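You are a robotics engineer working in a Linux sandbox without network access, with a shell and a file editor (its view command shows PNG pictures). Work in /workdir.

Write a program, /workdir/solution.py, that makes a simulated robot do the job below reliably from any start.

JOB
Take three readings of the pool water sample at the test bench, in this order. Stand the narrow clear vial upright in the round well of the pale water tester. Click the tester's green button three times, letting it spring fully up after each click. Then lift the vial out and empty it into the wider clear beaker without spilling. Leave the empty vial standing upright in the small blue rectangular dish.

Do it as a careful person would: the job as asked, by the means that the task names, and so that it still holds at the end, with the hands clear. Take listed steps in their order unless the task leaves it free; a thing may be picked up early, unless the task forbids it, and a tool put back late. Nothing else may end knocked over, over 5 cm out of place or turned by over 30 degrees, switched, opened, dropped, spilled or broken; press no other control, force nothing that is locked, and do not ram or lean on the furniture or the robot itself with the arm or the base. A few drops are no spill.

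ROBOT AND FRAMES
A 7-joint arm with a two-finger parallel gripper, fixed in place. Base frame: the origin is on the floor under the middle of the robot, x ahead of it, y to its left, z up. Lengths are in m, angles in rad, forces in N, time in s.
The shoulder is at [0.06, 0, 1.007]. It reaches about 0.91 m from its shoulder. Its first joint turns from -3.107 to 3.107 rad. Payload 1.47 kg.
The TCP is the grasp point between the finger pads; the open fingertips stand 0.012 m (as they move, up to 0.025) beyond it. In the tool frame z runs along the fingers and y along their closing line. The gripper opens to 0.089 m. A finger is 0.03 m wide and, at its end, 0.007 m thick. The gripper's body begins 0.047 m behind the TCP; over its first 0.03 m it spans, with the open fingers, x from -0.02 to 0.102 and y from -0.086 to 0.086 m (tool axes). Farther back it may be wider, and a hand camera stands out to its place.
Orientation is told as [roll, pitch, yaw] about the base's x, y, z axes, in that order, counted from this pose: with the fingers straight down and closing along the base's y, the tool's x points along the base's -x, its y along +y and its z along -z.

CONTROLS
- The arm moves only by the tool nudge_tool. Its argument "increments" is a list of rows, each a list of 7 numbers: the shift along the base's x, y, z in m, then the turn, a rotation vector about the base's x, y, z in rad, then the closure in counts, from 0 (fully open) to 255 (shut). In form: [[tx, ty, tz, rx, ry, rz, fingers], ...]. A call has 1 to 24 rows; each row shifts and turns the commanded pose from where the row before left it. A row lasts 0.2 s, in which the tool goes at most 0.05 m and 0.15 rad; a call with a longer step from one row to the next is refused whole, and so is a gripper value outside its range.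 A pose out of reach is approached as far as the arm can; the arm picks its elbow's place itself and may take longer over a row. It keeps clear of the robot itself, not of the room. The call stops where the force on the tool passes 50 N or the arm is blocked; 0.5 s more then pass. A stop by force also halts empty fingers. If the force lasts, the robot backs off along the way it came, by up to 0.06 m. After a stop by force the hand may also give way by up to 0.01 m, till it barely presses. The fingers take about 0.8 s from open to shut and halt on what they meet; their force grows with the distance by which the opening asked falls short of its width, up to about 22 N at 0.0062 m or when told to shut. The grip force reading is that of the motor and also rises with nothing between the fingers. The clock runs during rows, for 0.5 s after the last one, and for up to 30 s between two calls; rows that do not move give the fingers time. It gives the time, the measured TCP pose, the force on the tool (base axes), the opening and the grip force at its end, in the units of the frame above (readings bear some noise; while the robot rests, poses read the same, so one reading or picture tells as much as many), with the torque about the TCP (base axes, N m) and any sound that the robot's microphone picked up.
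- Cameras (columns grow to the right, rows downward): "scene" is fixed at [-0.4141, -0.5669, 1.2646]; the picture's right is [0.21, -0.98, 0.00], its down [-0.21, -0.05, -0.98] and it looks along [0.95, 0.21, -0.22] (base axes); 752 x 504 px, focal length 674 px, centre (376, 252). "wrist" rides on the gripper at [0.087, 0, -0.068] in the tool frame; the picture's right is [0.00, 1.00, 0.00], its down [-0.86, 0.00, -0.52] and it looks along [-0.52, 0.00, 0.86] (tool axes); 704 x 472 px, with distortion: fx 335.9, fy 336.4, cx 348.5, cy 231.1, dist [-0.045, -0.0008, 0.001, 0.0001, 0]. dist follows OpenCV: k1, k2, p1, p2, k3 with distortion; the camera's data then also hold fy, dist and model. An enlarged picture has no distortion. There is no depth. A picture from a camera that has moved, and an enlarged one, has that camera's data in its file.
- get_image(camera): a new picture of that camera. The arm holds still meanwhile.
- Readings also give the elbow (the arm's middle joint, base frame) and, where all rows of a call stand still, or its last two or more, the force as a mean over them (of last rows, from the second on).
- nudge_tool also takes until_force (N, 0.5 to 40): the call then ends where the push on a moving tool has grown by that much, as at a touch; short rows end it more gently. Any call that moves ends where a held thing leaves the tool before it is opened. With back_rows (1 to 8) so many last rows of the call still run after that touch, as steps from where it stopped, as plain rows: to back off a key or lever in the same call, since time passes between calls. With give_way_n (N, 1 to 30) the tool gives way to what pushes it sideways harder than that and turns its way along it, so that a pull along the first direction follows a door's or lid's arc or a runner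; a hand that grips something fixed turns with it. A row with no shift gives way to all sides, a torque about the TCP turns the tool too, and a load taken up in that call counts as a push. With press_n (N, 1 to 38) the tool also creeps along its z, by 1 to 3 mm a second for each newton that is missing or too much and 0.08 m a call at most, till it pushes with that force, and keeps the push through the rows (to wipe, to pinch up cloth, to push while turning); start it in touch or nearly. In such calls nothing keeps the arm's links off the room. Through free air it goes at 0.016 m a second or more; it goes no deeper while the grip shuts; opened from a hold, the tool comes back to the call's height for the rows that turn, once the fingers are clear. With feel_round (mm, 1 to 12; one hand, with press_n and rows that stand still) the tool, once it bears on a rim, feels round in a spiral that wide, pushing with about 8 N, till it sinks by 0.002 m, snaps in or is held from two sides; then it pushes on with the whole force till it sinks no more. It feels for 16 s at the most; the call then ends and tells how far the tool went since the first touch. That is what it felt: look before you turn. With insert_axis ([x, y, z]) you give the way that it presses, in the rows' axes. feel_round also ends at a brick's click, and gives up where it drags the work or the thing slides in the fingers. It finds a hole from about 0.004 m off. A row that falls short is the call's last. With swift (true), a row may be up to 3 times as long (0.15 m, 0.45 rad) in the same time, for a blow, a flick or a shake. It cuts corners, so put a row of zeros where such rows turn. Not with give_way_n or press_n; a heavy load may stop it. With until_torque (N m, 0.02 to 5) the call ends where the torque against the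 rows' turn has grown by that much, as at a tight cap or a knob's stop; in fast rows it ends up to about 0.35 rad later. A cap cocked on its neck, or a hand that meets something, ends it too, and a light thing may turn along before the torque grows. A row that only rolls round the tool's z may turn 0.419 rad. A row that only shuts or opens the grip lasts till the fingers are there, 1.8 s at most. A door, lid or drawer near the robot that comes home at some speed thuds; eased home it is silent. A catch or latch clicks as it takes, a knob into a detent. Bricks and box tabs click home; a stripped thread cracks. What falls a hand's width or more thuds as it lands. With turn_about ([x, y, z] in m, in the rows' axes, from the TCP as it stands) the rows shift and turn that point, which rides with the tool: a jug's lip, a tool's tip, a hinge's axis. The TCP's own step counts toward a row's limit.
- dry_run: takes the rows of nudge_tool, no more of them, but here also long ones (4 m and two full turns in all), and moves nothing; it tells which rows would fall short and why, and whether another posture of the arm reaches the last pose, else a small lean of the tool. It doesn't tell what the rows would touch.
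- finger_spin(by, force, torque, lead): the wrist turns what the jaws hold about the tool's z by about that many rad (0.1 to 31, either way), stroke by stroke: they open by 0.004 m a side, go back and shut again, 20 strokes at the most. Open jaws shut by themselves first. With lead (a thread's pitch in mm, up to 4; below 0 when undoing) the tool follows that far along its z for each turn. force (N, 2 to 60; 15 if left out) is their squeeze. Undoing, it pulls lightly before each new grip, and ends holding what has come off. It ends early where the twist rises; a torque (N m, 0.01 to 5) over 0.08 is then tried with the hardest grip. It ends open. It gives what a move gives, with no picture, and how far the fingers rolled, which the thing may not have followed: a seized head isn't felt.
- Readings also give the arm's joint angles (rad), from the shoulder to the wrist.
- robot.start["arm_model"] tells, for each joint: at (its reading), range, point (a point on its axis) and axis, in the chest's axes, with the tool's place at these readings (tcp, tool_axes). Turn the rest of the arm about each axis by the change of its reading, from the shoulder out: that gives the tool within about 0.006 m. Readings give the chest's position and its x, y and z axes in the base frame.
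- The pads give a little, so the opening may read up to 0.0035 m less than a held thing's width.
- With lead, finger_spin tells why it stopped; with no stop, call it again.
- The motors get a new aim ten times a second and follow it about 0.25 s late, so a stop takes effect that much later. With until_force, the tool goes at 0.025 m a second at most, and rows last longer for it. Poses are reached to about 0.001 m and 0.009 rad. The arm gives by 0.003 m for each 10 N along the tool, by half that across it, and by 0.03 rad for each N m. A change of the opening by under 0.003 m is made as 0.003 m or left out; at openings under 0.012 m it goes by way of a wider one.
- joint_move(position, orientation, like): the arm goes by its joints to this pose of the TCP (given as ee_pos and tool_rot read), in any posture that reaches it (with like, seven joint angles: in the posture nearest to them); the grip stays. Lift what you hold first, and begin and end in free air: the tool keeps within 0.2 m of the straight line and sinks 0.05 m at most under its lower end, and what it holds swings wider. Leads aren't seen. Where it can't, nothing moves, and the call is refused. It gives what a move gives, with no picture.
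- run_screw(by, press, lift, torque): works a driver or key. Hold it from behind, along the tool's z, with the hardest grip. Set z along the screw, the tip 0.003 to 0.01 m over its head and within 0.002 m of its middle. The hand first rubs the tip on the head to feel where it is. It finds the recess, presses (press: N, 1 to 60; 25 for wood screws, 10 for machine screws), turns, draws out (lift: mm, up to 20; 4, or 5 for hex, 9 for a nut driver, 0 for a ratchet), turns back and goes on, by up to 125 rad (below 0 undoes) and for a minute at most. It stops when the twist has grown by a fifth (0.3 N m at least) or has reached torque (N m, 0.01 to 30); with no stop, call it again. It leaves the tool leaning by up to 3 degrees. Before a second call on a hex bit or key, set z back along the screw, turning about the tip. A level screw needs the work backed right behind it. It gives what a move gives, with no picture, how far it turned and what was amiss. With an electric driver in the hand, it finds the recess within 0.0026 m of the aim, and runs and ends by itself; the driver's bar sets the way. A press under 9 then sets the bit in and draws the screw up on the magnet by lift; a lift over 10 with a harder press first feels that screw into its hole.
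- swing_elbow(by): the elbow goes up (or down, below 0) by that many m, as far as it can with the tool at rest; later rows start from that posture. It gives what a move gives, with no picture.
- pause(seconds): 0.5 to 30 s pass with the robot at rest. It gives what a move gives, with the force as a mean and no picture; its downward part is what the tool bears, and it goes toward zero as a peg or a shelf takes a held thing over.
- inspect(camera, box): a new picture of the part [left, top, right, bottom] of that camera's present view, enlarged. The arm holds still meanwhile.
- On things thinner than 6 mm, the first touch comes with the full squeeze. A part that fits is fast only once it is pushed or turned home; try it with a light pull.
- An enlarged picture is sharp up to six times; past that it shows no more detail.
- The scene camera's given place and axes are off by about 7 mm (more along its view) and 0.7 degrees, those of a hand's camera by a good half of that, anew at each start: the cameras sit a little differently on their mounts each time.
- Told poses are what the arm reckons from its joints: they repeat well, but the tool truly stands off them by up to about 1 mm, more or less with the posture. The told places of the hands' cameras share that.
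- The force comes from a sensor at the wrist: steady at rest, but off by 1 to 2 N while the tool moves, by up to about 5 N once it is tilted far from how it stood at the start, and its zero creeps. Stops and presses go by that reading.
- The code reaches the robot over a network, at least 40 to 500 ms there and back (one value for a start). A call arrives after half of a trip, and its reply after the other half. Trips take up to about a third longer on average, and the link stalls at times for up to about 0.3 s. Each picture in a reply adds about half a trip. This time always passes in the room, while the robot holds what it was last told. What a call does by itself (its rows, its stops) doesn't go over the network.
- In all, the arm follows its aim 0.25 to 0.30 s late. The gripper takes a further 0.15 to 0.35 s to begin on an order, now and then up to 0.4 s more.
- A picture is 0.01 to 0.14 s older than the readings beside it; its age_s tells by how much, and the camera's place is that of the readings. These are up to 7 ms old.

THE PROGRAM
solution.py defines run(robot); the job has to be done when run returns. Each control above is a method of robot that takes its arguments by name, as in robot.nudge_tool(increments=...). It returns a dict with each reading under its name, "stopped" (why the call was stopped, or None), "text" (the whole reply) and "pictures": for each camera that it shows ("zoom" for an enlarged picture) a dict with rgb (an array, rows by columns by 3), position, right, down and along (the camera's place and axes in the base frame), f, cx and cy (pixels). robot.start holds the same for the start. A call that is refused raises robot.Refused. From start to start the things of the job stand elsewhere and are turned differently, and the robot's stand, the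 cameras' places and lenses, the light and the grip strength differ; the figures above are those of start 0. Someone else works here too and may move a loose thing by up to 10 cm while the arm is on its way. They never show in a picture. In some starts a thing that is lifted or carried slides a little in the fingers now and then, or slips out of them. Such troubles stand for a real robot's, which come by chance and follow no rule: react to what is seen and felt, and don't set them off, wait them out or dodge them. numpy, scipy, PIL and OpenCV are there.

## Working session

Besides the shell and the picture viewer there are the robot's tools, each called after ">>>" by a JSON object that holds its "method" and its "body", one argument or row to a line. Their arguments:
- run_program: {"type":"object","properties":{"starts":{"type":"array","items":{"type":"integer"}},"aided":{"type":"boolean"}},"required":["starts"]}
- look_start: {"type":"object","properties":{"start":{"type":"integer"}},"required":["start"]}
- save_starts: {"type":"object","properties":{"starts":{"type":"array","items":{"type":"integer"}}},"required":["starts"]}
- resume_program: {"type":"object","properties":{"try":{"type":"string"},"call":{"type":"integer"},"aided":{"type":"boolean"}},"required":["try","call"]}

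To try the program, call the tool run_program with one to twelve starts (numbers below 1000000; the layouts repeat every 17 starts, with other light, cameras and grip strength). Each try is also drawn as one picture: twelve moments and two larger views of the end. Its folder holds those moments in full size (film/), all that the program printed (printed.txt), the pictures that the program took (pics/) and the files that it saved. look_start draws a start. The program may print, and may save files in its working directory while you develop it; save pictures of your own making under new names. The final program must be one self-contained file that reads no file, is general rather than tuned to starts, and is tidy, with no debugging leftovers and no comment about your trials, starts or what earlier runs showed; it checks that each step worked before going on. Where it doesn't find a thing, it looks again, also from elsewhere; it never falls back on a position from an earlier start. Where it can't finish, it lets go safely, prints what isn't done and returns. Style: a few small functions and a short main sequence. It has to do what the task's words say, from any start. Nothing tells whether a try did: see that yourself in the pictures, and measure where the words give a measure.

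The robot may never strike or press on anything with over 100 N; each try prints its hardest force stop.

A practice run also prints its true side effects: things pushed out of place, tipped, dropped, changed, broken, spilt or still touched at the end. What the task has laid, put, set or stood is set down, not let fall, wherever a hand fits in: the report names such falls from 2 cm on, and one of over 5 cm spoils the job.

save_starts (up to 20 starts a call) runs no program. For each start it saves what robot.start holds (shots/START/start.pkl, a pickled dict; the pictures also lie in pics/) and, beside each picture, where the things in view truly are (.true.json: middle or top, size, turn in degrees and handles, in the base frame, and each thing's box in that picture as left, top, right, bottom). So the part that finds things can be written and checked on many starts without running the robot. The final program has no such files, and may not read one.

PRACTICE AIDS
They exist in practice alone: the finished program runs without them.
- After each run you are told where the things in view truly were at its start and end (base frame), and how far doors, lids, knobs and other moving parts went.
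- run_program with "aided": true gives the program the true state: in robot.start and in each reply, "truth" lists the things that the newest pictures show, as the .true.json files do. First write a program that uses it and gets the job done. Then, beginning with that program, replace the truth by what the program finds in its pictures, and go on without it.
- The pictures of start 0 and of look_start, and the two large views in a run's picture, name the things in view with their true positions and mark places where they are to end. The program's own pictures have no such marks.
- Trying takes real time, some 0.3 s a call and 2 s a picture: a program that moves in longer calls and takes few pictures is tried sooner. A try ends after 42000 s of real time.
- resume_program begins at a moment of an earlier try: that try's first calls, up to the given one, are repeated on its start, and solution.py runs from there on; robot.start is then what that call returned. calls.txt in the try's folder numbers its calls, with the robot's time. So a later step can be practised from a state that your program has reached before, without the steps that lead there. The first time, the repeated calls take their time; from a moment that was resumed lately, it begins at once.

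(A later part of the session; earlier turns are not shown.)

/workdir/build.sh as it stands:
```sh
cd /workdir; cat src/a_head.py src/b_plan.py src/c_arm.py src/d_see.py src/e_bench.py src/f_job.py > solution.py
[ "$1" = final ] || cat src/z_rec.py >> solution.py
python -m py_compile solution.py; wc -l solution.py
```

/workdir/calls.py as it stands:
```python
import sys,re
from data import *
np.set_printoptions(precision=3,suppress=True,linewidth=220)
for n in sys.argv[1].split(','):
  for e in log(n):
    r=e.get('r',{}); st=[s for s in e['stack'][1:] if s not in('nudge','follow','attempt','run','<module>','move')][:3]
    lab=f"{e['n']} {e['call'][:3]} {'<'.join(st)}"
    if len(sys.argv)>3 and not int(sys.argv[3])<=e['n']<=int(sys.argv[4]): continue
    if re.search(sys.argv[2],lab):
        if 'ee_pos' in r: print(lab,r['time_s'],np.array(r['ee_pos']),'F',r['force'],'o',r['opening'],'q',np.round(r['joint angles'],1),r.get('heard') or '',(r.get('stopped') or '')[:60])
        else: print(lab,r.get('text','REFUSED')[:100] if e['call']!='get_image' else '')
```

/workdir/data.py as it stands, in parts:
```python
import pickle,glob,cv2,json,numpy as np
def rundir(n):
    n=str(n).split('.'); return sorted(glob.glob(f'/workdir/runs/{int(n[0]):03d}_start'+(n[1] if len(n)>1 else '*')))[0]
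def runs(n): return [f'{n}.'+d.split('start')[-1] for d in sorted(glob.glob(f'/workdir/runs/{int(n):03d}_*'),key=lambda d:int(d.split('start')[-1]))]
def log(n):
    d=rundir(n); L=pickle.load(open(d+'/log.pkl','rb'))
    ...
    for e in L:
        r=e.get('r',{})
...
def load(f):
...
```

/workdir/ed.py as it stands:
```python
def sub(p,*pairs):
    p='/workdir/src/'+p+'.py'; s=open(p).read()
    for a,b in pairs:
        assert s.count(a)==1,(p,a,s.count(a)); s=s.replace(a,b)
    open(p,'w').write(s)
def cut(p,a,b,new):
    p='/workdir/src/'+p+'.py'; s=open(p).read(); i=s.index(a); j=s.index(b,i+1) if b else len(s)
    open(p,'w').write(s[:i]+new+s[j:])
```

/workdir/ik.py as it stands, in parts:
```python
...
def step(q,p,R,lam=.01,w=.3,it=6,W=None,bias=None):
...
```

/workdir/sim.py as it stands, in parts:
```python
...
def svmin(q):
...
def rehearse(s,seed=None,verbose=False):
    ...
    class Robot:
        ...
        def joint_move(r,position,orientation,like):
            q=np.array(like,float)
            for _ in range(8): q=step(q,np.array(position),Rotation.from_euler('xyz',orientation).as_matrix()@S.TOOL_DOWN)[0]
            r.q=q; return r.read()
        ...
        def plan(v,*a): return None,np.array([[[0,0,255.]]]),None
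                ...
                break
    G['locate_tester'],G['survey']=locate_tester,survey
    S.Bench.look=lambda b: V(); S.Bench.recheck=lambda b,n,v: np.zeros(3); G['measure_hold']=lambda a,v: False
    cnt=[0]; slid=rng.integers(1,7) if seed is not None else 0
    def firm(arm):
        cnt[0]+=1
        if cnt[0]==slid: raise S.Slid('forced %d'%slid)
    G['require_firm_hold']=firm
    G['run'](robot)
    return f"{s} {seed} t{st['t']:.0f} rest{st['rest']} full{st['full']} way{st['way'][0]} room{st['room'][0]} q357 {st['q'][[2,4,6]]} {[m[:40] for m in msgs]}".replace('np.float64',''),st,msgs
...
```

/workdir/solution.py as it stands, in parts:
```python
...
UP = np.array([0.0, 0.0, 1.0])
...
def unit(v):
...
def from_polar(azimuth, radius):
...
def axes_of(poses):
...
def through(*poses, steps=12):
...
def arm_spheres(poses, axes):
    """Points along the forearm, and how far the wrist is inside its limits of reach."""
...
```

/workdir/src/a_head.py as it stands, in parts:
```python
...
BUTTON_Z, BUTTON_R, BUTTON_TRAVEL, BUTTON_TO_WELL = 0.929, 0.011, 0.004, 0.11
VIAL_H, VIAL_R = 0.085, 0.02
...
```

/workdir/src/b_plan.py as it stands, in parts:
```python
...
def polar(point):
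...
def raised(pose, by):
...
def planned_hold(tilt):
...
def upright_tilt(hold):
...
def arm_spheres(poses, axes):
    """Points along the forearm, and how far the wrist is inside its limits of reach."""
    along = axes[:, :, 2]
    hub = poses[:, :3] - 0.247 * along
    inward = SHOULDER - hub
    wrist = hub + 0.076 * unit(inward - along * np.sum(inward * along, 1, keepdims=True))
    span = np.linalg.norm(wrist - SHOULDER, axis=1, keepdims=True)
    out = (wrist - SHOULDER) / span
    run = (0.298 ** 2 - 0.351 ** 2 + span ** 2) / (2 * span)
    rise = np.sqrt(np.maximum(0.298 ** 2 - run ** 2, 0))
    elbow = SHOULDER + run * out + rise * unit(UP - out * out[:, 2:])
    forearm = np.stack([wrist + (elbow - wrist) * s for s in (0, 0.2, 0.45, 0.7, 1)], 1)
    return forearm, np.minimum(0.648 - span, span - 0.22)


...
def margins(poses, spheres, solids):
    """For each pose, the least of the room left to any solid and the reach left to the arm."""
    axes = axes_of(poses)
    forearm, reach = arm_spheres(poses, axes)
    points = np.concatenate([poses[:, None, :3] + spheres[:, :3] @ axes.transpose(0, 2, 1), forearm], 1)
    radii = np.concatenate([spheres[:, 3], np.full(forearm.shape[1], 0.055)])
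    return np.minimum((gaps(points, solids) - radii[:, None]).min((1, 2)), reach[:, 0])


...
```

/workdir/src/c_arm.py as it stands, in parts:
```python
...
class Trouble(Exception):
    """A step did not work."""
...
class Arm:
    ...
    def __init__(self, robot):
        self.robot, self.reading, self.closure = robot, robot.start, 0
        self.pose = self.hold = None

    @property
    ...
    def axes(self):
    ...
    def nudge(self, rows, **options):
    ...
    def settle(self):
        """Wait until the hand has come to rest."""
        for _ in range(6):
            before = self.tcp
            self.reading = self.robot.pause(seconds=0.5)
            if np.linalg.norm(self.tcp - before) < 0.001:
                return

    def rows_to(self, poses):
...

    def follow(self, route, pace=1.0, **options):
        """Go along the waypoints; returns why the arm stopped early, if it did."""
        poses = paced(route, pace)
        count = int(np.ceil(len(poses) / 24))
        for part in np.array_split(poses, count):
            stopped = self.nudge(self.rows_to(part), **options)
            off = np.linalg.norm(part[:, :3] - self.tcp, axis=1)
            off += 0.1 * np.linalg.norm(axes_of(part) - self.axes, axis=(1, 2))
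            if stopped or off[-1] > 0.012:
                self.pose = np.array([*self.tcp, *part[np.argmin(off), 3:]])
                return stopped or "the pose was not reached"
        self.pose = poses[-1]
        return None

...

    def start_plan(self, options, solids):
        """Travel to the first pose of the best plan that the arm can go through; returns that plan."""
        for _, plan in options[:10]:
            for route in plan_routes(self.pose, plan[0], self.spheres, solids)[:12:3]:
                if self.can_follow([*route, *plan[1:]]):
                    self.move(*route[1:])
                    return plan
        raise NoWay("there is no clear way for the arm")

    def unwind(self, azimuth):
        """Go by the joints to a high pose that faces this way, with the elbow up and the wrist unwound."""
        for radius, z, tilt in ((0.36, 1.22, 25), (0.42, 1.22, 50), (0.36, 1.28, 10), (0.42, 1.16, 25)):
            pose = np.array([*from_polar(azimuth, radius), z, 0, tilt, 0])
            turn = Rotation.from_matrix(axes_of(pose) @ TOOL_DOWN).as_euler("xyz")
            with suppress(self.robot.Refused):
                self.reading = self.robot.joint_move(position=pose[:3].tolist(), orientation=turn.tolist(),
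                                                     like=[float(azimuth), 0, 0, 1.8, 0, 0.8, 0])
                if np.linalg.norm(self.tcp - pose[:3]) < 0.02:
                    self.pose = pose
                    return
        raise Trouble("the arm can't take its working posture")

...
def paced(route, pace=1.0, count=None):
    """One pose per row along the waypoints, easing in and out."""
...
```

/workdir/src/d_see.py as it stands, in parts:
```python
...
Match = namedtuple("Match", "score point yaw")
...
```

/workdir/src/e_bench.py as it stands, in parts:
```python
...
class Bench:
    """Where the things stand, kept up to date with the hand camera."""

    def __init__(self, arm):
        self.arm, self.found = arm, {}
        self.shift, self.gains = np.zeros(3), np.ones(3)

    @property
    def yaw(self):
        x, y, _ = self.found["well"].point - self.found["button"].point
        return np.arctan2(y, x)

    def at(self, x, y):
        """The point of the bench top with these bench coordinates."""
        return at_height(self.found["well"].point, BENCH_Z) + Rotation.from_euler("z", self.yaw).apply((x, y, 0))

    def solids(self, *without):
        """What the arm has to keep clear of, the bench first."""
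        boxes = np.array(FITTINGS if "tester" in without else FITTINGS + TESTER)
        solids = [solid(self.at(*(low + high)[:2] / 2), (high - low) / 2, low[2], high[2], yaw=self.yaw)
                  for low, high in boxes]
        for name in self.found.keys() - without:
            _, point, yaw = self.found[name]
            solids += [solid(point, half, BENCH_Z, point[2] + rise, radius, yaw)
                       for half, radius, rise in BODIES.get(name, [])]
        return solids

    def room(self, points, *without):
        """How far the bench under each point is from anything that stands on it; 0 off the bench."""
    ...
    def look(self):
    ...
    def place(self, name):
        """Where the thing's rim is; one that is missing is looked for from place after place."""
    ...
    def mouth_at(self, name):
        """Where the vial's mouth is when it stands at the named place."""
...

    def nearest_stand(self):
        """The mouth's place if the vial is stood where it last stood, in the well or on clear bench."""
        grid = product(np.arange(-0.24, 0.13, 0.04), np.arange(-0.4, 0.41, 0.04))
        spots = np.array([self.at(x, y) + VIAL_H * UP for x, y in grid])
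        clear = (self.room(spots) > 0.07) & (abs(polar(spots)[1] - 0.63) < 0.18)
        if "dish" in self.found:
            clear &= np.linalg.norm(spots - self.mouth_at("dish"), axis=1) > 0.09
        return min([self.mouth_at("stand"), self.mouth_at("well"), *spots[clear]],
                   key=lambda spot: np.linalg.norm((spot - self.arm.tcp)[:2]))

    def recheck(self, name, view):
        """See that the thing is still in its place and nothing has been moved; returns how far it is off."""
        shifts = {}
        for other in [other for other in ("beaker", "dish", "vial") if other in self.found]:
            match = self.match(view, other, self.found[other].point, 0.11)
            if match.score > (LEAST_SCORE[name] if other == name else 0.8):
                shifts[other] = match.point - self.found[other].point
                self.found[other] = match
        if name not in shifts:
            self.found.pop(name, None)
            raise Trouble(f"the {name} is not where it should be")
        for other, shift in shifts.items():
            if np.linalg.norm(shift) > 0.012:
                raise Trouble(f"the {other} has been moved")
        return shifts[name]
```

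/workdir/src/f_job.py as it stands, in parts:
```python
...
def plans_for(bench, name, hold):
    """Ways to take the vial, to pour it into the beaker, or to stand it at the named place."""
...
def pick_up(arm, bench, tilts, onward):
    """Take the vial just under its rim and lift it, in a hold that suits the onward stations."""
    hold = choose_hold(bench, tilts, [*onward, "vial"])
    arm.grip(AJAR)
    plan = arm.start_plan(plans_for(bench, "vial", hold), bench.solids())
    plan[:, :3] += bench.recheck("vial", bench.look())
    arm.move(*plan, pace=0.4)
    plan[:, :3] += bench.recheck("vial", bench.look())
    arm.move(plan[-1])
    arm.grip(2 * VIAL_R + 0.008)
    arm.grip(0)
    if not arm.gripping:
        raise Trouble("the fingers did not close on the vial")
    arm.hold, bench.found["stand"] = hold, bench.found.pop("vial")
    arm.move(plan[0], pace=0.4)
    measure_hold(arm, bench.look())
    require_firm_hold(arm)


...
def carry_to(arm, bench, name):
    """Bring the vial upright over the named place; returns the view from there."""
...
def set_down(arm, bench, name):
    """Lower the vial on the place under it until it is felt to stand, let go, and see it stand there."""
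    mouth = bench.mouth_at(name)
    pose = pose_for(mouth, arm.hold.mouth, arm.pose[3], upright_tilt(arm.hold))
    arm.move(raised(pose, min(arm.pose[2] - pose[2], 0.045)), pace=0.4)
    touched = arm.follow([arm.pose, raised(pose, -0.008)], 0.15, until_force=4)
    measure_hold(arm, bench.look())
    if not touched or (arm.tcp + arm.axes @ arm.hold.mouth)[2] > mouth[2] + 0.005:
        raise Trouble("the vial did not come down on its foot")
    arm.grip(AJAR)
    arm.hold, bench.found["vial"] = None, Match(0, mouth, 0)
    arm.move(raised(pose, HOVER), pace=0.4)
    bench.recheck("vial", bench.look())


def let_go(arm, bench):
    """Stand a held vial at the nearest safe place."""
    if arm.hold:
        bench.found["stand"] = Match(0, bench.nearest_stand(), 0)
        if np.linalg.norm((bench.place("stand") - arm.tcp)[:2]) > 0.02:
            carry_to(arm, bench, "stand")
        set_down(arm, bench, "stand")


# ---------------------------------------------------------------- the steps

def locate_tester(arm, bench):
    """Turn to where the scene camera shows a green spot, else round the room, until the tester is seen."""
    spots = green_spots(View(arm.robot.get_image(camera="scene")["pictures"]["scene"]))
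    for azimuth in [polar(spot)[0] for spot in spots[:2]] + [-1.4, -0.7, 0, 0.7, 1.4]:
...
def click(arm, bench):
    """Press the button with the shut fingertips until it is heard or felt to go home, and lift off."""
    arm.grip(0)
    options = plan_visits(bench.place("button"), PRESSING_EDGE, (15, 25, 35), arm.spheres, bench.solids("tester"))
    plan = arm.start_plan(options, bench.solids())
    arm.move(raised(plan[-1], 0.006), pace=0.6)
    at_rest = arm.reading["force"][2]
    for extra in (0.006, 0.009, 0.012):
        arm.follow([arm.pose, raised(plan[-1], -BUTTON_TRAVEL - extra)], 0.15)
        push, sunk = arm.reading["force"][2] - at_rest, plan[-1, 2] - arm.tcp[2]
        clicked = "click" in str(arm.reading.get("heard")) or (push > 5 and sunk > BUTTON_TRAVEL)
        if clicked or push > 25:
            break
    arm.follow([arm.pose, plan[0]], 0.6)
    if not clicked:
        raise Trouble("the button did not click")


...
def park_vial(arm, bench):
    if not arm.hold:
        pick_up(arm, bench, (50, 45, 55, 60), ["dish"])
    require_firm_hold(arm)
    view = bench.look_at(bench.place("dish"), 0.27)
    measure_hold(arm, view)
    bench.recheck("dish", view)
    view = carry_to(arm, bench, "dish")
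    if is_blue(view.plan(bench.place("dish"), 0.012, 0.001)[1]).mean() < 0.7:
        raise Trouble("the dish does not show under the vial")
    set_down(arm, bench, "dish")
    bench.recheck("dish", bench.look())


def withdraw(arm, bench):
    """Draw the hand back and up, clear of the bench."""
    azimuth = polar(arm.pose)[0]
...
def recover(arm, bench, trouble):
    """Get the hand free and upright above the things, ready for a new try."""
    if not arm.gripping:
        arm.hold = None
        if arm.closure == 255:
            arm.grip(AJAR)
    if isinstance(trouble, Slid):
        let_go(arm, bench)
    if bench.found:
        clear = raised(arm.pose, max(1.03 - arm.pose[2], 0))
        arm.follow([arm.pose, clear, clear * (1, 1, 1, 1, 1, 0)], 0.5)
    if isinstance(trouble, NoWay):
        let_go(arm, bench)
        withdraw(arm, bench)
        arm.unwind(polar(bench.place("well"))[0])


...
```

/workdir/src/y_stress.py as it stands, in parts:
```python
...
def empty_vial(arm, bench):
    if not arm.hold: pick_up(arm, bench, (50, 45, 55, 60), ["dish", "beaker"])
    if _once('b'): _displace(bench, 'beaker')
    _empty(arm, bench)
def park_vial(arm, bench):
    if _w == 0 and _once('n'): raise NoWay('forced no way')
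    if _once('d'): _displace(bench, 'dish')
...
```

```bash
cd /workdir && cat > t15.py <<'E'
from solution import *
import matplotlib; matplotlib.use('Agg')
E
python t15.py 2>&1 | tail -1; cat > t15.py <<'E'
from solution import *
from ik import fk,step
from sim import svmin
np.set_printoptions(precision=0,suppress=True,linewidth=200)
rs=np.arange(.42,.83,.04)
for z in (.97,1.03):
 for sw in (0,12,24,36):
  print('z',z,'swing',sw,' r=',rs*100)
  for t in (30,40,50,60):
    o=[];b_=[]
    for r in rs:
        pose=np.array([*from_polar(0,r),z,sw,t,0])
        q=np.array([0,0,0,1.8,0,.8,0]); a=np.array([*from_polar(0,.42),1.22,0,25,0]); b=a.copy(); b[3]=pose[3]
        for p in through(a,b,pose,steps=10): q,_,e=step(q,p[:3],axes_of(p),lam=.02)
        o.append(svmin(q)*1e3); f=arm_spheres(pose[None],axes_of(pose[None]))[0][0]; b_.append(np.degrees(q[5]))
    print('  t',t,np.array(o).astype(int),np.array(b_).astype(int))
E
python t15.py
```

```text
ModuleNotFoundError: No module named 'matplotlib'
z 0.97 swing 0  r= [42. 46. 50. 54. 58. 62. 66. 70. 74. 78. 82.]
  t 30 [ 99  83  72  68  71  80  93 107  92  70  20] [22 20 20 20 22 24 26 30 35 41 54]
  t 40 [75 55 39 29 31 41 55 70 87 96 71] [ 6  4  3  3  5  6  9 12 16 22 29]
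  t 50 [55 38 24 13 12 22 34 47 60 74 90] [-11 -13 -14 -14 -12 -10  -7  -4   0   4  10]
  t 60 [50 49 49 49 49 49 51 54 58 63 69] [-33 -34 -34 -33 -30 -28 -25 -21 -17 -12  -6]
z 0.97 swing 12  r= [42. 46. 50. 54. 58. 62. 66. 70. 74. 78. 82.]
  t 30 [ 99  84  74  72  76  85  96 102  90  68  10] [24 22 22 22 24 26 29 32 37 43 58]
  t 40 [74 55 41 38 43 51 60 73 85 88 66] [ 9  7  7  8 10 12 14 17 21 25 32]
  t 50 [54 44 38 26 35 37 37 41 52 65 74] [ -8 -10 -11 -11   6   7   6   6   7  10  16]
  t 60 [49 51 58 74 77 56 51 44 34 30 45] [-28 -29 -30 -30 -33  16  14  10   5   0   3]
z 0.97 swing 24  r= [42. 46. 50. 54. 58. 62. 66. 70. 74. 78. 82.]
  t 30 [101  88  82  83  89  97 104  99  85  60   0] [28 27 27 28 30 32 35 39 43 50 63]
  t 40 [76 61 54 58 66 73 80 87 91 82 55] [15 14 16 19 21 23 25 28 31 35 42]
  t 50 [60 48 33 50 62 66 69 71 75 78 73] [ 1  0  3 15 20 22 23 23 24 26 30]
  t 60 [61 64 62 47 75 78 78 76 72 70 69] [-14 -18 -20   9  27  29  28  27  26  24  24]
z 0.97 swing 36  r= [42. 46. 50. 54. 58. 62. 66. 70. 74. 78. 82.]
  t 30 [106  97  95  99 106 111 106  95  77  45  21] [34 33 34 36 38 41 44 48 52 60 71]
  t 40 [ 85  76  76  84  92  98 102 100  92  73  29] [25 25 28 31 34 36 38 41 44 48 56]
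  t 50 [69 60 67 81 90 95 98 98 95 86 62] [16 18 25 31 35 37 38 39 40 42 46]
  t 60 [ 61  49  64  90 101 105 105 103  99  91  76] [ 6  9 25 37 41 43 43 43 42 42 43]
z 1.03 swing 0  r= [42. 46. 50. 54. 58. 62. 66. 70. 74. 78. 82.]
  t 30 [126 111  99  93  93  98 108  98  82  55   6] [34 32 31 30 31 33 35 39 43 51 65]
  t 40 [105  86  70  59  55  58  68  81  98  86  56] [20 16 15 14 15 16 18 21 25 30 38]
  t 50 [83 63 44 27 16 19 32 47 63 80 87] [ 3  0 -1 -2 -2  0  1  3  7 11 17]
  t 60 [62 48 37 28 23 24 29 37 47 58 70] [-15 -18 -20 -20 -20 -18 -16 -13  -9  -5   0]
z 1.03 swing 12  r= [42. 46. 50. 54. 58. 62. 66. 70. 74. 78. 82.]
  t 30 [126 112 101  96  96 102 107  97  80  52  13] [35 33 32 32 33 35 37 41 45 53 67]
  t 40 [105  87  72  63  61  66  74  86  93  82  52] [21 19 17 17 18 20 22 25 28 33 41]
  t 50 [82 63 46 31 33 40 46 53 64 76 76] [ 6  3  1  2  6  9 10 11 14 17 23]
  t 60 [63 54 50 53 48 42 42 39 37 44 57] [-11 -15 -17 -18 -22   9   9   7   5   5   8]
z 1.03 swing 24  r= [42. 46. 50. 54. 58. 62. 66. 70. 74. 78. 82.]
  t 30 [128 115 107 104 106 112 105  92  74  41  11] [39 37 36 37 38 40 43 47 52 60 70]
  t 40 [107  92  81  76  79  85  92  97  92  75  36] [27 25 24 25 27 29 32 34 38 42 51]
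  t 50 [85 69 55 53 61 69 74 79 83 83 69] [14 12 12 16 20 23 25 26 28 31 35]
  t 60 [69 60 49 31 61 71 74 74 74 74 72] [ 0 -3 -5  4 20 25 26 26 26 26 27]
z 1.03 swing 36  r= [42. 46. 50. 54. 58. 62. 66. 70. 74. 78. 82.]
  t 30 [129 120 114 114 115 109  99  86  64  10   8] [44 43 43 44 46 48 51 55 61 72 68]
  t 40 [114 102  96  97 102 109 107  99  85  61   0] [35 34 34 36 39 41 44 46 50 55 65]
  t 50 [ 95  84  79  84  93 100 103 102  95  81  50] [26 26 28 32 35 38 40 42 44 47 51]
  t 60 [ 79  68  67  81  95 102 104 103  99  90  71] [17 17 23 32 38 41 42 43 43 44 45]
```

```bash
cd /workdir && cat > t15.py <<'E'
from solution import *
np.set_printoptions(precision=0,suppress=True,linewidth=200)
D=np.load('v/sv.npy'); A=axes_of(D[:,:6]); F,reach=arm_spheres(D[:,:6],A); al=A[:,:,2]
wrist,elbow=F[:,0],F[:,-1]; h=unit(D[:,:3]-.247*al-wrist)
ok=reach[:,0]>.03
for a in np.arange(-.01,.04,.005):
    k=(reach[:,0]>a)&(reach[:,0]<a+.005)&(D[:,0]>.7); print('reach %.3f'%a,k.sum(),k.any() and np.percentile(D[k,6],(0,10,50,100))*1e3)
for up in (0,.1):
  M=np.sum(unit(wrist-elbow-up*UP)*h,1); print(up)
  for a in np.arange(-.3,.7,.07):
    k=(M>a)&(M<a+.07)&ok; print('%.2f'%a,k.sum(),k.any() and np.percentile(D[k,6],(0,10,50,100))*1e3)
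E
python t15.py
```

```text
reach -0.010 0 False
reach -0.005 9 [ 0.  1.  6. 11.]
reach 0.000 7 [15. 15. 19. 23.]
reach 0.005 5 [26. 28. 30. 34.]
reach 0.010 9 [36. 37. 38. 41.]
reach 0.015 7 [42. 44. 47. 51.]
reach 0.020 6 [51. 51. 53. 56.]
reach 0.025 6 [55. 55. 57. 62.]
reach 0.030 10 [60. 60. 62. 66.]
reach 0.035 10 [62. 62. 64. 68.]
0
-0.30 11 [16. 34. 45. 78.]
-0.23 16 [30. 31. 44. 92.]
-0.16 11 [23. 32. 38. 60.]
-0.09 18 [13. 15. 31. 81.]
-0.02 27 [ 3. 24. 48. 92.]
0.05 18 [ 7. 22. 40. 83.]
0.12 40 [10. 17. 41. 81.]
0.19 56 [17. 27. 44. 80.]
0.26 56 [ 28.  38.  55. 104.]
0.33 75 [ 38.  43.  60. 121.]
0.40 74 [ 48.  54.  72. 113.]
0.47 74 [ 56.  63.  74. 114.]
0.54 87 [ 66.  72.  84. 129.]
0.61 97 [ 75.  84.  95. 130.]
0.68 96 [ 74.  92. 104. 138.]
0.1
-0.30 23 [13. 19. 38. 89.]
-0.23 22 [ 3. 16. 50. 71.]
-0.16 24 [ 7. 20. 40. 92.]
-0.09 49 [13. 19. 43. 79.]
-0.02 54 [22. 28. 44. 81.]
0.05 70 [29. 41. 57. 98.]
0.12 73 [ 40.  48.  64. 113.]
0.19 71 [ 47.  55.  72. 121.]
0.26 73 [ 54.  65.  80. 121.]
0.33 78 [ 68.  73.  90. 129.]
0.40 95 [ 74.  83.  96. 130.]
0.47 80 [ 74.  91. 102. 138.]
0.54 86 [ 64.  79. 106. 137.]
0.61 101 [ 62.  80. 112. 140.]
0.68 93 [ 60.  76. 110. 141.]
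```

```bash
cd /workdir && python - <<'E'
from ed import *
sub('b_plan',
('''    """Points along the forearm, and how far the wrist is inside its limits of reach."""''','''    """Points along the forearm, and a margin that shrinks as the elbow or the wrist gets straight."""'''),
('''    return forearm, np.minimum(0.648 - span, span - 0.22)
''','''    bend = np.sum(unit(wrist - elbow) * unit(hub - wrist), 1, keepdims=True)
    return forearm, np.hstack([0.648 - span, span - 0.22, 0.007 + 0.1 * np.maximum(bend, 0) ** 2]).min(1)
'''),
('''the least of the room left to any solid and the reach left to the arm.''','''the least of the room left to any solid and the arm's own margin.'''),
('''    forearm, reach = arm_spheres(poses, axes)''','''    forearm, own = arm_spheres(poses, axes)'''),
('''.min((1, 2)), reach[:, 0])''','''.min((1, 2)), own)'''))
E
export OMP_NUM_THREADS=1 OPENBLAS_NUM_THREADS=1; python t12.py; sh build.sh final; python t12.py; python sim.py
```

```text
0 45 50 [(4, 24, 12), (13, 24, -12), (13, 24, -12), (8, 20, 8), (8, 20, 49)] beaker room 0.009
1 40 50 [(12, 25, 0), (13, 25, 0), (13, 25, 0), (13, 25, 44), (11, 25, 0)] beaker room 0.011
2 40 50 [(4, 18, 76), (13, 25, 0), (13, 25, 0), (14, 25, 44), (6, 19, 61)] beaker room 0.011
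3 40 55 [(13, 25, 0), (13, 25, 0), (13, 25, 0), (7, 21, -7), (9, 25, 0)] beaker room 0.010
4 40 50 [(6, 20, 49), (13, 25, 0), (13, 25, 0), (12, 20, 44), (4, 18, 61)] beaker room 0.011
5 40 50 [(5, 25, 0), (13, 25, 0), (13, 25, 0), (14, 25, 44), (7, 25, 0)] beaker room 0.011
6 45 50 [(7, 21, 36), (5, 25, 0), (7, 25, 0), (8, 24, 32), (13, 25, 0)] beaker room 0.009
7 40 45 [(9, 25, 0), (13, 23, -12), (13, 23, -12), (14, 25, 43), (10, 21, 37)] beaker room 0.011
8 40 55 [(13, 25, 0), (13, 25, 0), (13, 25, 0), (12, 21, 44), (13, 25, 0)] beaker room 0.010
9 40 50 [(6, 20, 49), (11, 24, 12), (11, 24, 12), (14, 25, 42), (11, 25, 0)] beaker room 0.011
10 40 50 [(8, 25, 0), (13, 24, 12), (12, 24, 12), (11, 25, 44), (7, 25, 0)] beaker room 0.011
11 40 50 [(13, 25, 0), (13, 25, 0), (13, 25, 0), (14, 24, 44), (6, 19, -61)] beaker room 0.011
12 40 50 [(11, 25, 0), (13, 24, 0), (13, 24, 0), (6, 13, -8), (11, 25, 0)] beaker room 0.009
13 40 55 [(10, 25, 0), (13, 25, 0), (13, 25, 0), (7, 19, -32), (9, 25, 0)] beaker room 0.010
14 40 50 [(13, 25, 0), (13, 25, 0), (13, 25, 0), (12, 25, 44), (13, 25, 0)] beaker room 0.011
15 30 50 [(13, 25, 0), (13, 24, -12), (13, 24, -12), (14, 25, 43), (4, 18, 76)] beaker room 0.011
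16 40 50 [(13, 25, 0), (9, 24, -12), (11, 24, -12), (12, 25, 44), (13, 25, 0)] beaker room 0.011
915 solution.py
0 45 50 [(4, 24, 12), (13, 23, -24), (13, 21, -36), (8, 18, 20), (8, 20, 49)] beaker room 0.009
1 30 45 [(11, 25, 0), (13, 25, 0), (13, 18, 36), (13, 25, 44), (11, 23, 24)] beaker room 0.011
2 30 50 [(6, 19, 61), (13, 25, 0), (13, 17, -36), (14, 25, 44), (6, 19, 61)] beaker room 0.011
3 30 55 [(13, 25, 0), (13, 25, 0), (13, 17, -36), (7, 19, -19), (9, 21, 36)] beaker room 0.010
4 30 50 [(10, 21, 36), (13, 25, 0), (13, 21, 36), (12, 20, 44), (4, 18, 61)] beaker room 0.011
5 40 45 [(5, 25, 0), (13, 23, -24), (13, 21, -36), (14, 25, 44), (7, 25, 0)] beaker room 0.011
6 45 45 [(7, 21, 36), (5, 25, 0), (5, 25, 0), (10, 24, 32), (13, 21, 36)] beaker room 0.007
7 40 45 [(9, 25, 0), (13, 23, -24), (13, 21, -36), (14, 25, 43), (10, 21, 37)] beaker room 0.011
8 30 50 [(13, 25, 0), (13, 25, 0), (13, 20, 36), (12, 20, -44), (13, 20, 49)] beaker room 0.011
9 40 45 [(6, 20, 49), (11, 24, 12), (11, 23, 24), (14, 25, 42), (11, 23, 24)] beaker room 0.011
10 40 45 [(8, 25, 0), (13, 23, 24), (12, 21, 36), (11, 24, 44), (7, 25, 0)] beaker room 0.011
11 30 50 [(13, 25, 0), (13, 25, 0), (13, 19, -36), (14, 24, 44), (6, 19, -61)] beaker room 0.011
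12 40 50 [(11, 25, 0), (13, 24, -12), (13, 21, -36), (6, 13, -8), (11, 23, -24)] beaker room 0.009
13 30 55 [(12, 25, 0), (13, 25, 0), (13, 19, 36), (7, 19, -32), (9, 23, 24)] beaker room 0.010
14 30 50 [(13, 25, 0), (13, 25, 0), (13, 17, -36), (12, 25, 44), (13, 20, 49)] beaker room 0.011
15 30 50 [(13, 25, 0), (13, 24, -12), (13, 21, -36), (14, 25, 43), (4, 18, 76)] beaker room 0.011
16 30 45 [(13, 25, 0), (7, 24, 0), (11, 24, -12), (12, 25, 44), (13, 21, 36)] beaker room 0.011
0 None t98 rest((0.052), 'empty_vial<one') full((0.052), 'empty_vial') way0.052 room0.098 q357 [0.9  1.32 2.09] ['Done.']
1 None t97 rest((0.048), 'start_plan<look_at') full((0.065), 'grip<set_down') way0.048 room0.119 q357 [0.45 1.55 1.67] ['Done.']
2 None t99 rest((0.059), 'start_plan<empty_vial') full((0.059), 'start_plan<empty_vial') way0.072 room0.164 q357 [1.07 1.59 1.79] ['Done.']
3 None t98 rest((0.072), 'set_down<load_tester') full((0.072), 'set_down<load_tester') way0.043 room0.115 q357 [1.16 1.49 1.96] ['Done.']
4 None t97 rest((0.08), 'grip<set_down') full((0.08), 'grip<set_down') way0.081 room0.096 q357 [0.54 1.36 2.04] ['Done.']
5 None t97 rest((0.063), 'start_plan<look_at') full((0.059), 'start_plan<empty_vial') way0.063 room0.111 q357 [0.44 1.31 1.48] ['Done.']
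6 None t97 rest((0.061), 'start_plan<look_at') full((0.064), 'empty_vial') way0.058 room0.13 q357 [0.68 1.16 1.69] ['Done.']
7 None t98 rest((0.06), 'start_plan<empty_vial') full((0.058), 'start_plan<empty_vial') way0.068 room0.093 q357 [0.83 1.61 1.45] ['Done.']
8 None t96 rest((0.059), 'grip<pick_up') full((0.041), 'start_plan<empty_vial') way0.059 room0.088 q357 [2.67 1.35 1.92] ['Done.']
9 None t97 rest((0.045), 'start_plan<look_at') full((0.087), 'set_down<load_tester') way0.045 room0.095 q357 [0.88 1.43 1.69] ['Done.']
10 None t100 rest((0.066), 'grip<set_down') full((0.066), 'grip<set_down') way0.044 room0.096 q357 [1.01 1.28 1.5 ] ['Done.']
11 None t99 rest((0.065), 'grip<set_down') full((0.043), 'start_plan<empty_vial') way0.066 room0.118 q357 [1.35 1.54 1.85] ['Done.']
12 None t97 rest((0.049), 'empty_vial<one') full((0.049), 'empty_vial') way0.049 room0.106 q357 [0.88 1.09 1.92] ['Done.']
13 None t100 rest((0.066), 'empty_vial<one') full((0.039), 'start_plan<empty_vial') way0.046 room0.073 q357 [1.1  1.45 1.93] ['Done.']
14 None t98 rest((0.059), 'grip<pick_up') full((0.059), 'start_plan<empty_vial') way0.059 room0.095 q357 [1.05 1.39 1.87] ['Done.']
15 None t99 rest((0.064), 'start_plan<empty_vial') full((0.058), 'start_plan<empty_vial') way0.077 room0.164 q357 [1.02 1.5  1.86] ['Done.']
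16 None t95 rest((0.059), 'pick_up<load_tester') full((0.06), 'pick_up<load_tester') way0.059 room0.134 q357 [0.58 1.23 1.76] ['Done.']
rest [45.  47.4 59.  60. ]
full [39.  40.6 52.  59. ]
way [43.  43.8 48.  59. ]
room [ 73.  85.  95. 106.]
q [[1.48 0.92 0.9  2.59 1.39 1.25 1.85]
 [2.25 1.16 1.61 2.75 1.6  1.4  2.05]] done 17 17
```

```bash
cd /workdir && python - <<'E'
from data import *
import collections,re
C=collections.Counter()
for k in (6,7,8,10,12):
  for n in runs(k):
    for e in log(n):
        s=e.get('r',{}).get('stopped')
        if s: C[re.sub(r'[-\d.]+','#',s)[:230]]+=1
for k,v in C.items(): print(v,k)
E
python calls.py 12.140 'nud|joi' 78 136 | cut -c1-190 | sed -e 's/F \[[^]]*\]//'; cat runs/012_start140/printed.txt
```

```text
92 stopped in row #: the force on the tool changed by as much as was asked; the commanded pose now lies on the row's line, as far along as the tool got
3 stopped in row #: the held thing left the tool; the commanded pose is now the measured one
2 the arm was blocked; the commanded pose is now the measured one
78 nud click<_run_code<_run_module_as_main 118.8 [0.546 0.218 1.011]  o 0.0 q [ 0.1 -0.   0.3  2.   0.   0.9  0. ]  
79 nud grip<pick_up<empty_vial 121.5 [0.546 0.219 1.01 ]  o 0.068 q [ 0.1 -0.   0.3  2.   0.   0.9  0. ]  
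81 nud start_plan<pick_up<empty_vial 124.8 [0.614 0.289 1.02 ]  o 0.068 q [ 0.5  0.1 -0.1  2.3 -0.2 -0.2  0.2]  
84 nud pick_up<empty_vial 129.0 [0.613 0.29  0.96 ]  o 0.068 q [ 0.6  0.2 -0.1  2.3 -0.1 -0.4  0.1]  
87 nud pick_up<empty_vial 132.3 [0.613 0.29  0.96 ]  o 0.068 q [ 0.6  0.2 -0.1  2.3 -0.1 -0.4  0.1]  
88 nud grip<pick_up<empty_vial 134.2 [0.613 0.29  0.96 ]  o 0.0479 q [ 0.6  0.2 -0.1  2.3 -0.1 -0.4  0.1]  
89 nud grip<pick_up<empty_vial 136.1 [0.613 0.29  0.96 ]  o 0.0388 q [ 0.6  0.2 -0.1  2.3 -0.1 -0.4  0.1]  
90 nud pick_up<empty_vial 138.4 [0.613 0.289 1.02 ]  o 0.0388 q [ 0.5  0.1 -0.1  2.3 -0.2 -0.2  0.2]  
94 nud start_plan<empty_vial<empty_vial 145.2 [0.515 0.432 1.042]  o 0.0384 q [ 0.4  0.2  0.2  1.9  1.1  0.8 -1.7]  
95 nud empty_vial<empty_vial 150.2 [0.528 0.438 1.043]  o 0.0384 q [ 0.4  0.2  0.2  1.8  1.1  0.8 -0.9]  
98 nud empty_vial<empty_vial 156.1 [0.515 0.432 1.042]  o 0.0384 q [ 0.4  0.2  0.2  1.9  1.1  0.8 -1.7]  
100 nud start_plan<carry_to<let_go 159.4 [0.473 0.375 1.005]  o 0.0384 q [ 0.5 -0.   0.4  2.3  1.5 -0.2 -1.4]  
103 nud set_down<let_go<recover 164.0 [0.475 0.375 0.993]  o 0.0384 q [ 0.5  0.   0.4  2.2  1.8 -0.2 -1.7]  
104 nud set_down<let_go<recover 167.5 [0.476 0.374 0.947]  o 0.0384 q [ 1.3  0.1 -0.5  2.1  2.7 -0.  -2.6]  stopped in row 14: the force on the tool changed by as much 
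107 nud grip<set_down<let_go 171.8 [0.475 0.374 0.948]  o 0.068 q [ 1.3  0.1 -0.5  2.1  2.6 -0.1 -2.6]  
108 nud set_down<let_go<recover 174.4 [0.475 0.375 1.006]  o 0.068 q [ 0.3  0.1  0.5  2.   2.7 -0.2 -2.7]  
111 nud recover<_run_code<_run_module_as_main 177.9 [0.475 0.375 1.03 ]  o 0.068 q [ 0.2  0.1  0.6  1.9  2.9 -0.3 -2.9]  
113 nud start_plan<pick_up<empty_vial 179.6 [0.474 0.373 1.004]  o 0.068 q [ 0.2  0.1  0.6  2.   2.8 -0.3 -2.8]  
116 nud pick_up<empty_vial 184.0 [0.474 0.373 0.945]  o 0.068 q [ 1.2  0.1 -0.4  2.1  2.5 -0.1 -2.4]  
119 nud pick_up<empty_vial 187.4 [0.473 0.372 0.944]  o 0.068 q [ 1.3  0.1 -0.4  2.1  2.6 -0.1 -2.5]  
120 nud grip<pick_up<empty_vial 189.3 [0.473 0.372 0.944]  o 0.0479 q [ 1.3  0.1 -0.4  2.1  2.6 -0.1 -2.5]  
121 nud grip<pick_up<empty_vial 191.2 [0.473 0.372 0.944]  o 0.0384 q [ 1.3  0.1 -0.4  2.1  2.6 -0.1 -2.5]  
122 nud pick_up<empty_vial 193.8 [0.473 0.372 1.005]  o 0.0384 q [ 0.   0.1  0.8  2.   2.6 -0.3 -2.6]  
134 nud start_plan<empty_vial<empty_vial 201.3 [0.518 0.445 1.04 ]  o 0.0384 q [ 0.   1.5  2.2  1.4  1.5 -1.3 -3.1]  
25 displace vial [61. 78.  0.]
30 load_tester: the vial is not where it should be
92 displace beaker [-73. -64.   0.]
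98 empty_vial: forced slid 3
139 empty_vial: the arm stopped: the pose was not reached
156 empty_vial: the beaker has been moved
197 empty_vial: there is no clear way for the arm
205 empty_vial: the arm stopped: the pose was not reached
236 park_vial: forced no way
252 displace dish [ 28. -36.   0.]
265 park_vial: the vial has slid down in the fingers
292 park_vial: the dish has been moved
314 Done.
```

```bash
cd /workdir && cp -r src v/src_before_pose && python - <<'E'
from ed import *
sub('c_arm',
('''        self.pose = self.hold = None
''','''        self.hold = None
'''),
('''    @property
    def spheres(self):''','''    @property
    def pose(self):
        x, y, z = Rotation.from_euler("z", -polar(self.tcp)[0]).apply(self.axes[:, 2])
        angles = np.arctan2([y, np.hypot(x, y), -self.axes[2, 1]], [x, -z, self.axes[2, 0]])
        return np.concatenate([self.tcp, np.degrees(angles)])

    @property
    def wound_up(self):
        return np.abs(self.reading["joint angles"])[2::2].max() > 2.3

    @property
    def spheres(self):'''),
('''                if np.linalg.norm(self.tcp - pose[:3]) < 0.02:
                    self.pose = pose
                    return''','''                if np.linalg.norm(self.tcp - pose[:3]) < 0.02:
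                    return'''))
cut('c_arm','    def follow(','    def start_plan(','''    def follow(self, *route, pace=1.0, **options):
        """Go along the waypoints; returns why the arm stopped early, if it did."""
        poses = paced([self.pose, *route], pace)
        for part in np.array_split(poses, np.ceil(len(poses) / 24)):
            stopped = self.nudge(self.rows_to(part), **options)
            left = self.rows_to(part[-1:])[0]
            if stopped or np.linalg.norm(left[:3]) + 0.14 * np.linalg.norm(left[3:6]) > 0.012:
                return stopped or "the pose was not reached"
        return None

    def move(self, *route, pace=1.0):
        stopped = self.follow(*route, pace=pace)
        if stopped:
            raise Trouble(f"the arm stopped: {stopped}")
        if np.linalg.norm(self.tcp - route[-1][:3]) > 0.002:
            self.settle()

''')
sub('f_job',
('''    """Take the vial just under its rim and lift it, in a hold that suits the onward stations."""
''','''    """Unless it is held, take the vial under its rim and lift it, in a hold that suits the onward stations."""
    if arm.hold:
        return
'''),
('''arm.follow([arm.pose, raised(pose, -0.008)], 0.15, until_force=4)''','''arm.follow(raised(pose, -0.008), pace=0.15, until_force=4)'''),
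('''arm.follow([arm.pose, raised(plan[-1], -BUTTON_TRAVEL - extra)], 0.15)''','''arm.follow(raised(plan[-1], -BUTTON_TRAVEL - extra), pace=0.15)'''),
('''arm.follow([arm.pose, plan[0]], 0.6)''','''arm.follow(plan[0], pace=0.6)'''),
('''arm.follow([arm.pose, clear, clear * (1, 1, 1, 1, 1, 0)], 0.5)''','''arm.follow(clear, clear * (1, 1, 1, 1, 1, 0), pace=0.5)'''),
('''    if not arm.hold:
        pick_up(arm, bench, (40, 30, 45, 50, 55, 60), ["well"])
    carry_to(arm, bench, "well")
    set_down(arm, bench, "well")
''','''    if not bench.has_vial("well"):
        pick_up(arm, bench, (40, 30, 45, 50, 55, 60), ["well"])
        carry_to(arm, bench, "well")
        set_down(arm, bench, "well")
'''),
('''    if not arm.hold:
        pick_up(arm, bench, (50, 45, 55, 60), ["dish", "beaker"])
''','''    pick_up(arm, bench, (50, 45, 55, 60), ["dish", "beaker"])
'''),
('''    if not arm.hold:
        pick_up(arm, bench, (50, 45, 55, 60), ["dish"])
''','''    if bench.has_vial("dish"):
        return
    pick_up(arm, bench, (50, 45, 55, 60), ["dish"])
'''),
('''    bench.recheck("dish", bench.look())

''','''    bench.recheck("dish", bench.look())
    if not bench.has_vial("dish"):
        raise Trouble("the vial stands off the middle of the dish")

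'''),
('''    if isinstance(trouble, NoWay):
        let_go(arm, bench)
        withdraw(arm, bench)
        arm.unwind(polar(bench.place("well"))[0])
''','''        if isinstance(trouble, NoWay) or arm.wound_up:
            let_go(arm, bench)
            withdraw(arm, bench)
            arm.unwind(polar(bench.place("well"))[0])
'''),
('for _ in range(6):','for _ in range(8):'))
sub('e_bench',
('''    def nearest_stand(self):''','''    def has_vial(self, name):
        return not self.arm.hold and np.linalg.norm((self.place("vial") - self.place(name))[:2]) < 0.009

    def nearest_stand(self):'''))
E
export OMP_NUM_THREADS=1 OPENBLAS_NUM_THREADS=1; sh build.sh final; time python sim.py 136
```

```text
927 solution.py
70 70 t121 rest((0.057), 'start_plan<empty_vial') full((0.057), 'start_plan<empty_vial') way0.043 room0.118 q357 [3.05 1.57 2.19] ['park_vial: forced 4', 'park_vial: the arm stopped: fell short', 'Done.']
75 75 t95 rest((0.068), 'start_plan<look_at') full((0.072), 'grip<set_down') way0.068 room0.064 q357 [1.36 0.93 1.4 ] ['park_vial: forced 4', 'park_vial: there is no clear way for the', 'park_vial: there is no clear way for the', 'park_vial: there is no clear way for the', 'park_vial: there is no clear way for the', 'park_vial: there is no clear way for the', 'park_vial: there is no clear way for the', 'park_vial: there is no clear way for the', 'let_go: there is no clear way for the ar', 'let_go: there is no clear way for the ar', 'let_go: there is no clear way for the ar', 'let_go: there is no clear way for the ar', 'let_go: there is no clear way for the ar', 'let_go: there is no clear way for the ar', 'let_go: there is no clear way for the ar', 'let_go: there is no clear way for the ar', 'Not done: park_vial']
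95 95 t182 rest((0.066), 'grip<set_down') full((0.066), 'grip<set_down') way0.066 room0.097 q357 [0.63 1.11 1.58] ['empty_vial: there is no clear way for th', 'empty_vial: forced 3', 'empty_vial: there is no clear way for th', 'empty_vial: there is no clear way for th', 'empty_vial: there is no clear way for th', 'empty_vial: there is no clear way for th', 'empty_vial: there is no clear way for th', 'empty_vial: there is no clear way for th', 'Not done: empty_vial, park_vial']
rest [24.   47.   54.75 60.  ]
full [21. 39. 52. 59.]
way [17.   37.75 48.   57.  ]
room [ 62.    71.    91.75 105.  ]
q [[1.59 0.91 0.95 2.62 1.36 1.25 1.79]
 [2.97 1.31 2.68 2.76 1.61 1.44 2.12]] done 134 136
real	2m28.564s
user	4m53.195s
sys	0m0.058s
```

```bash
cd /workdir && sed -i "s/    G\['run'\](robot)/    G['run'](robot)\n    if verbose: return S,robot,W/" sim.py && cat > t16.py <<'E'
from sim import *
for s in map(int,sys.argv[1:]):
    S,robot,W=rehearse(s,s,True); B=robot.bench; arm=B.arm
    print(s,'pose',arm.pose,'q',robot.q,'hold',arm.hold and S.upright_tilt(arm.hold))
    Rb=Rotation.from_euler('z',-B.yaw)
    for k,m in B.found.items(): print('  ',k,Rb.apply(m.point-B.at(0,0)),'r %.3f'%S.polar(m.point)[1], k in W and np.linalg.norm(m.point-W[k].point).round(3))
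    print('   shoulder',Rb.apply(S.SHOULDER-B.at(0,0)))
    for t in (40,45,50,55,60):
        print('  ',t,[(n,len(o),o and round(o[0][0]*1e3)) for n in ('beaker','dish','stand') for o in [S.plans_for(B,n,S.planned_hold(t))]])
    print(S.margins(arm.pose[None],arm.spheres,B.solids()))
E
python t16.py 75 95
```

```text
75 pose [ 0.49  0.13  1.2   0.02 45.    0.01] q [ 0.74 -0.66 -0.33  2.27 -0.41  0.74  0.3 ] hold 45.0
   beaker [-0.26  0.06  0.09] r 0.527 0.086
   dish [-0.2  -0.13  0.01] r 0.436 0.0
   well [0.   0.   0.05] r 0.669 0.0
   button [-0.11  0.    0.05] r 0.582 0.0
   stand [-0.2   0.16  0.08] r 0.642 False
   shoulder [-0.55 -0.37  0.13]
   40 [('beaker', 14, 25), ('dish', 13, 21), ('stand', 2, 0)]
   45 [('beaker', 14, 25), ('dish', 10, 21), ('stand', 0, [])]
   50 [('beaker', 14, 25), ('dish', 8, 20), ('stand', 0, [])]
   55 [('beaker', 14, 25), ('dish', 8, 20), ('stand', 0, [])]
   60 [('beaker', 14, 25), ('dish', 6, 20), ('stand', 0, [])]
[0.07]
95 pose [ 0.5   0.1   1.2   0.02 45.01  0.  ] q [ 0.04 -0.62  0.15  2.28  0.18  0.7  -0.13] hold None
   beaker [0.11 0.4  0.09] r 0.659 0.053
   dish [ 0.07 -0.2   0.01] r 0.829 0.0
   well [0.   0.   0.05] r 0.647 0.0
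   button [-0.11 -0.    0.05] r 0.557 0.0
   stand [0.  0.  0.1] r 0.647 False
   vial [0.  0.  0.1] r 0.647 0.215
   shoulder [-0.55  0.34  0.13]
   40 [('beaker', 1, -2), ('dish', 5, 25), ('stand', 13, 23)]
   45 [('beaker', 0, []), ('dish', 7, 25), ('stand', 12, 21)]
   50 [('beaker', 0, []), ('dish', 7, 23), ('stand', 12, 21)]
   55 [('beaker', 0, []), ('dish', 7, 23), ('stand', 13, 20)]
   60 [('beaker', 0, []), ('dish', 9, 21), ('stand', 13, 16)]
[0.07]
```

```bash
cd /workdir && python - <<'E'
from ed import *
cut('e_bench','    def nearest_stand(self):','    def recheck(','''    def stands(self):
        """The mouth's places if the vial stands where it last stood, in the well or on clear bench, nearest first."""
        grid = product(np.arange(-0.24, 0.13, 0.04), np.arange(-0.4, 0.41, 0.04))
        spots = np.array([self.at(x, y) + VIAL_H * UP for x, y in grid])
        clear = (self.room(spots) > 0.07) & (abs(polar(spots)[1] - 0.63) < 0.18)
        if "dish" in self.found:
            clear &= np.linalg.norm(spots - self.mouth_at("dish"), axis=1) > 0.09
        return sorted([self.mouth_at("stand"), self.mouth_at("well"), *spots[clear]],
                      key=lambda spot: np.linalg.norm((spot - self.arm.tcp)[:2]))

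''')
cut('f_job','def let_go(','# ---------------------------------------------------------------- the steps','''def let_go(arm, bench):
    """Stand a held vial at the nearest safe place that has room for the hand."""
    if not arm.hold:
        return
    for spot in bench.stands():
        bench.found["stand"] = Match(0, spot, 0)
        if plans_for(bench, "stand", arm.hold):
            break
    if np.linalg.norm((bench.place("stand") - arm.tcp)[:2]) > 0.02:
        carry_to(arm, bench, "stand")
    set_down(arm, bench, "stand")


''')
E
python - <<'E'
import sys; sys.path.insert(0,'/workdir')
from sim import *
print(rehearse(75,75)[0])
E
sh build.sh
```

```text
75 75 t118 rest((0.068), 'start_plan<look_at') full((0.072), 'grip<set_down') way0.068 room0.064 q357 [1.36 0.93 1.92] ['park_vial: forced 4', 'Done.']
956 solution.py
```

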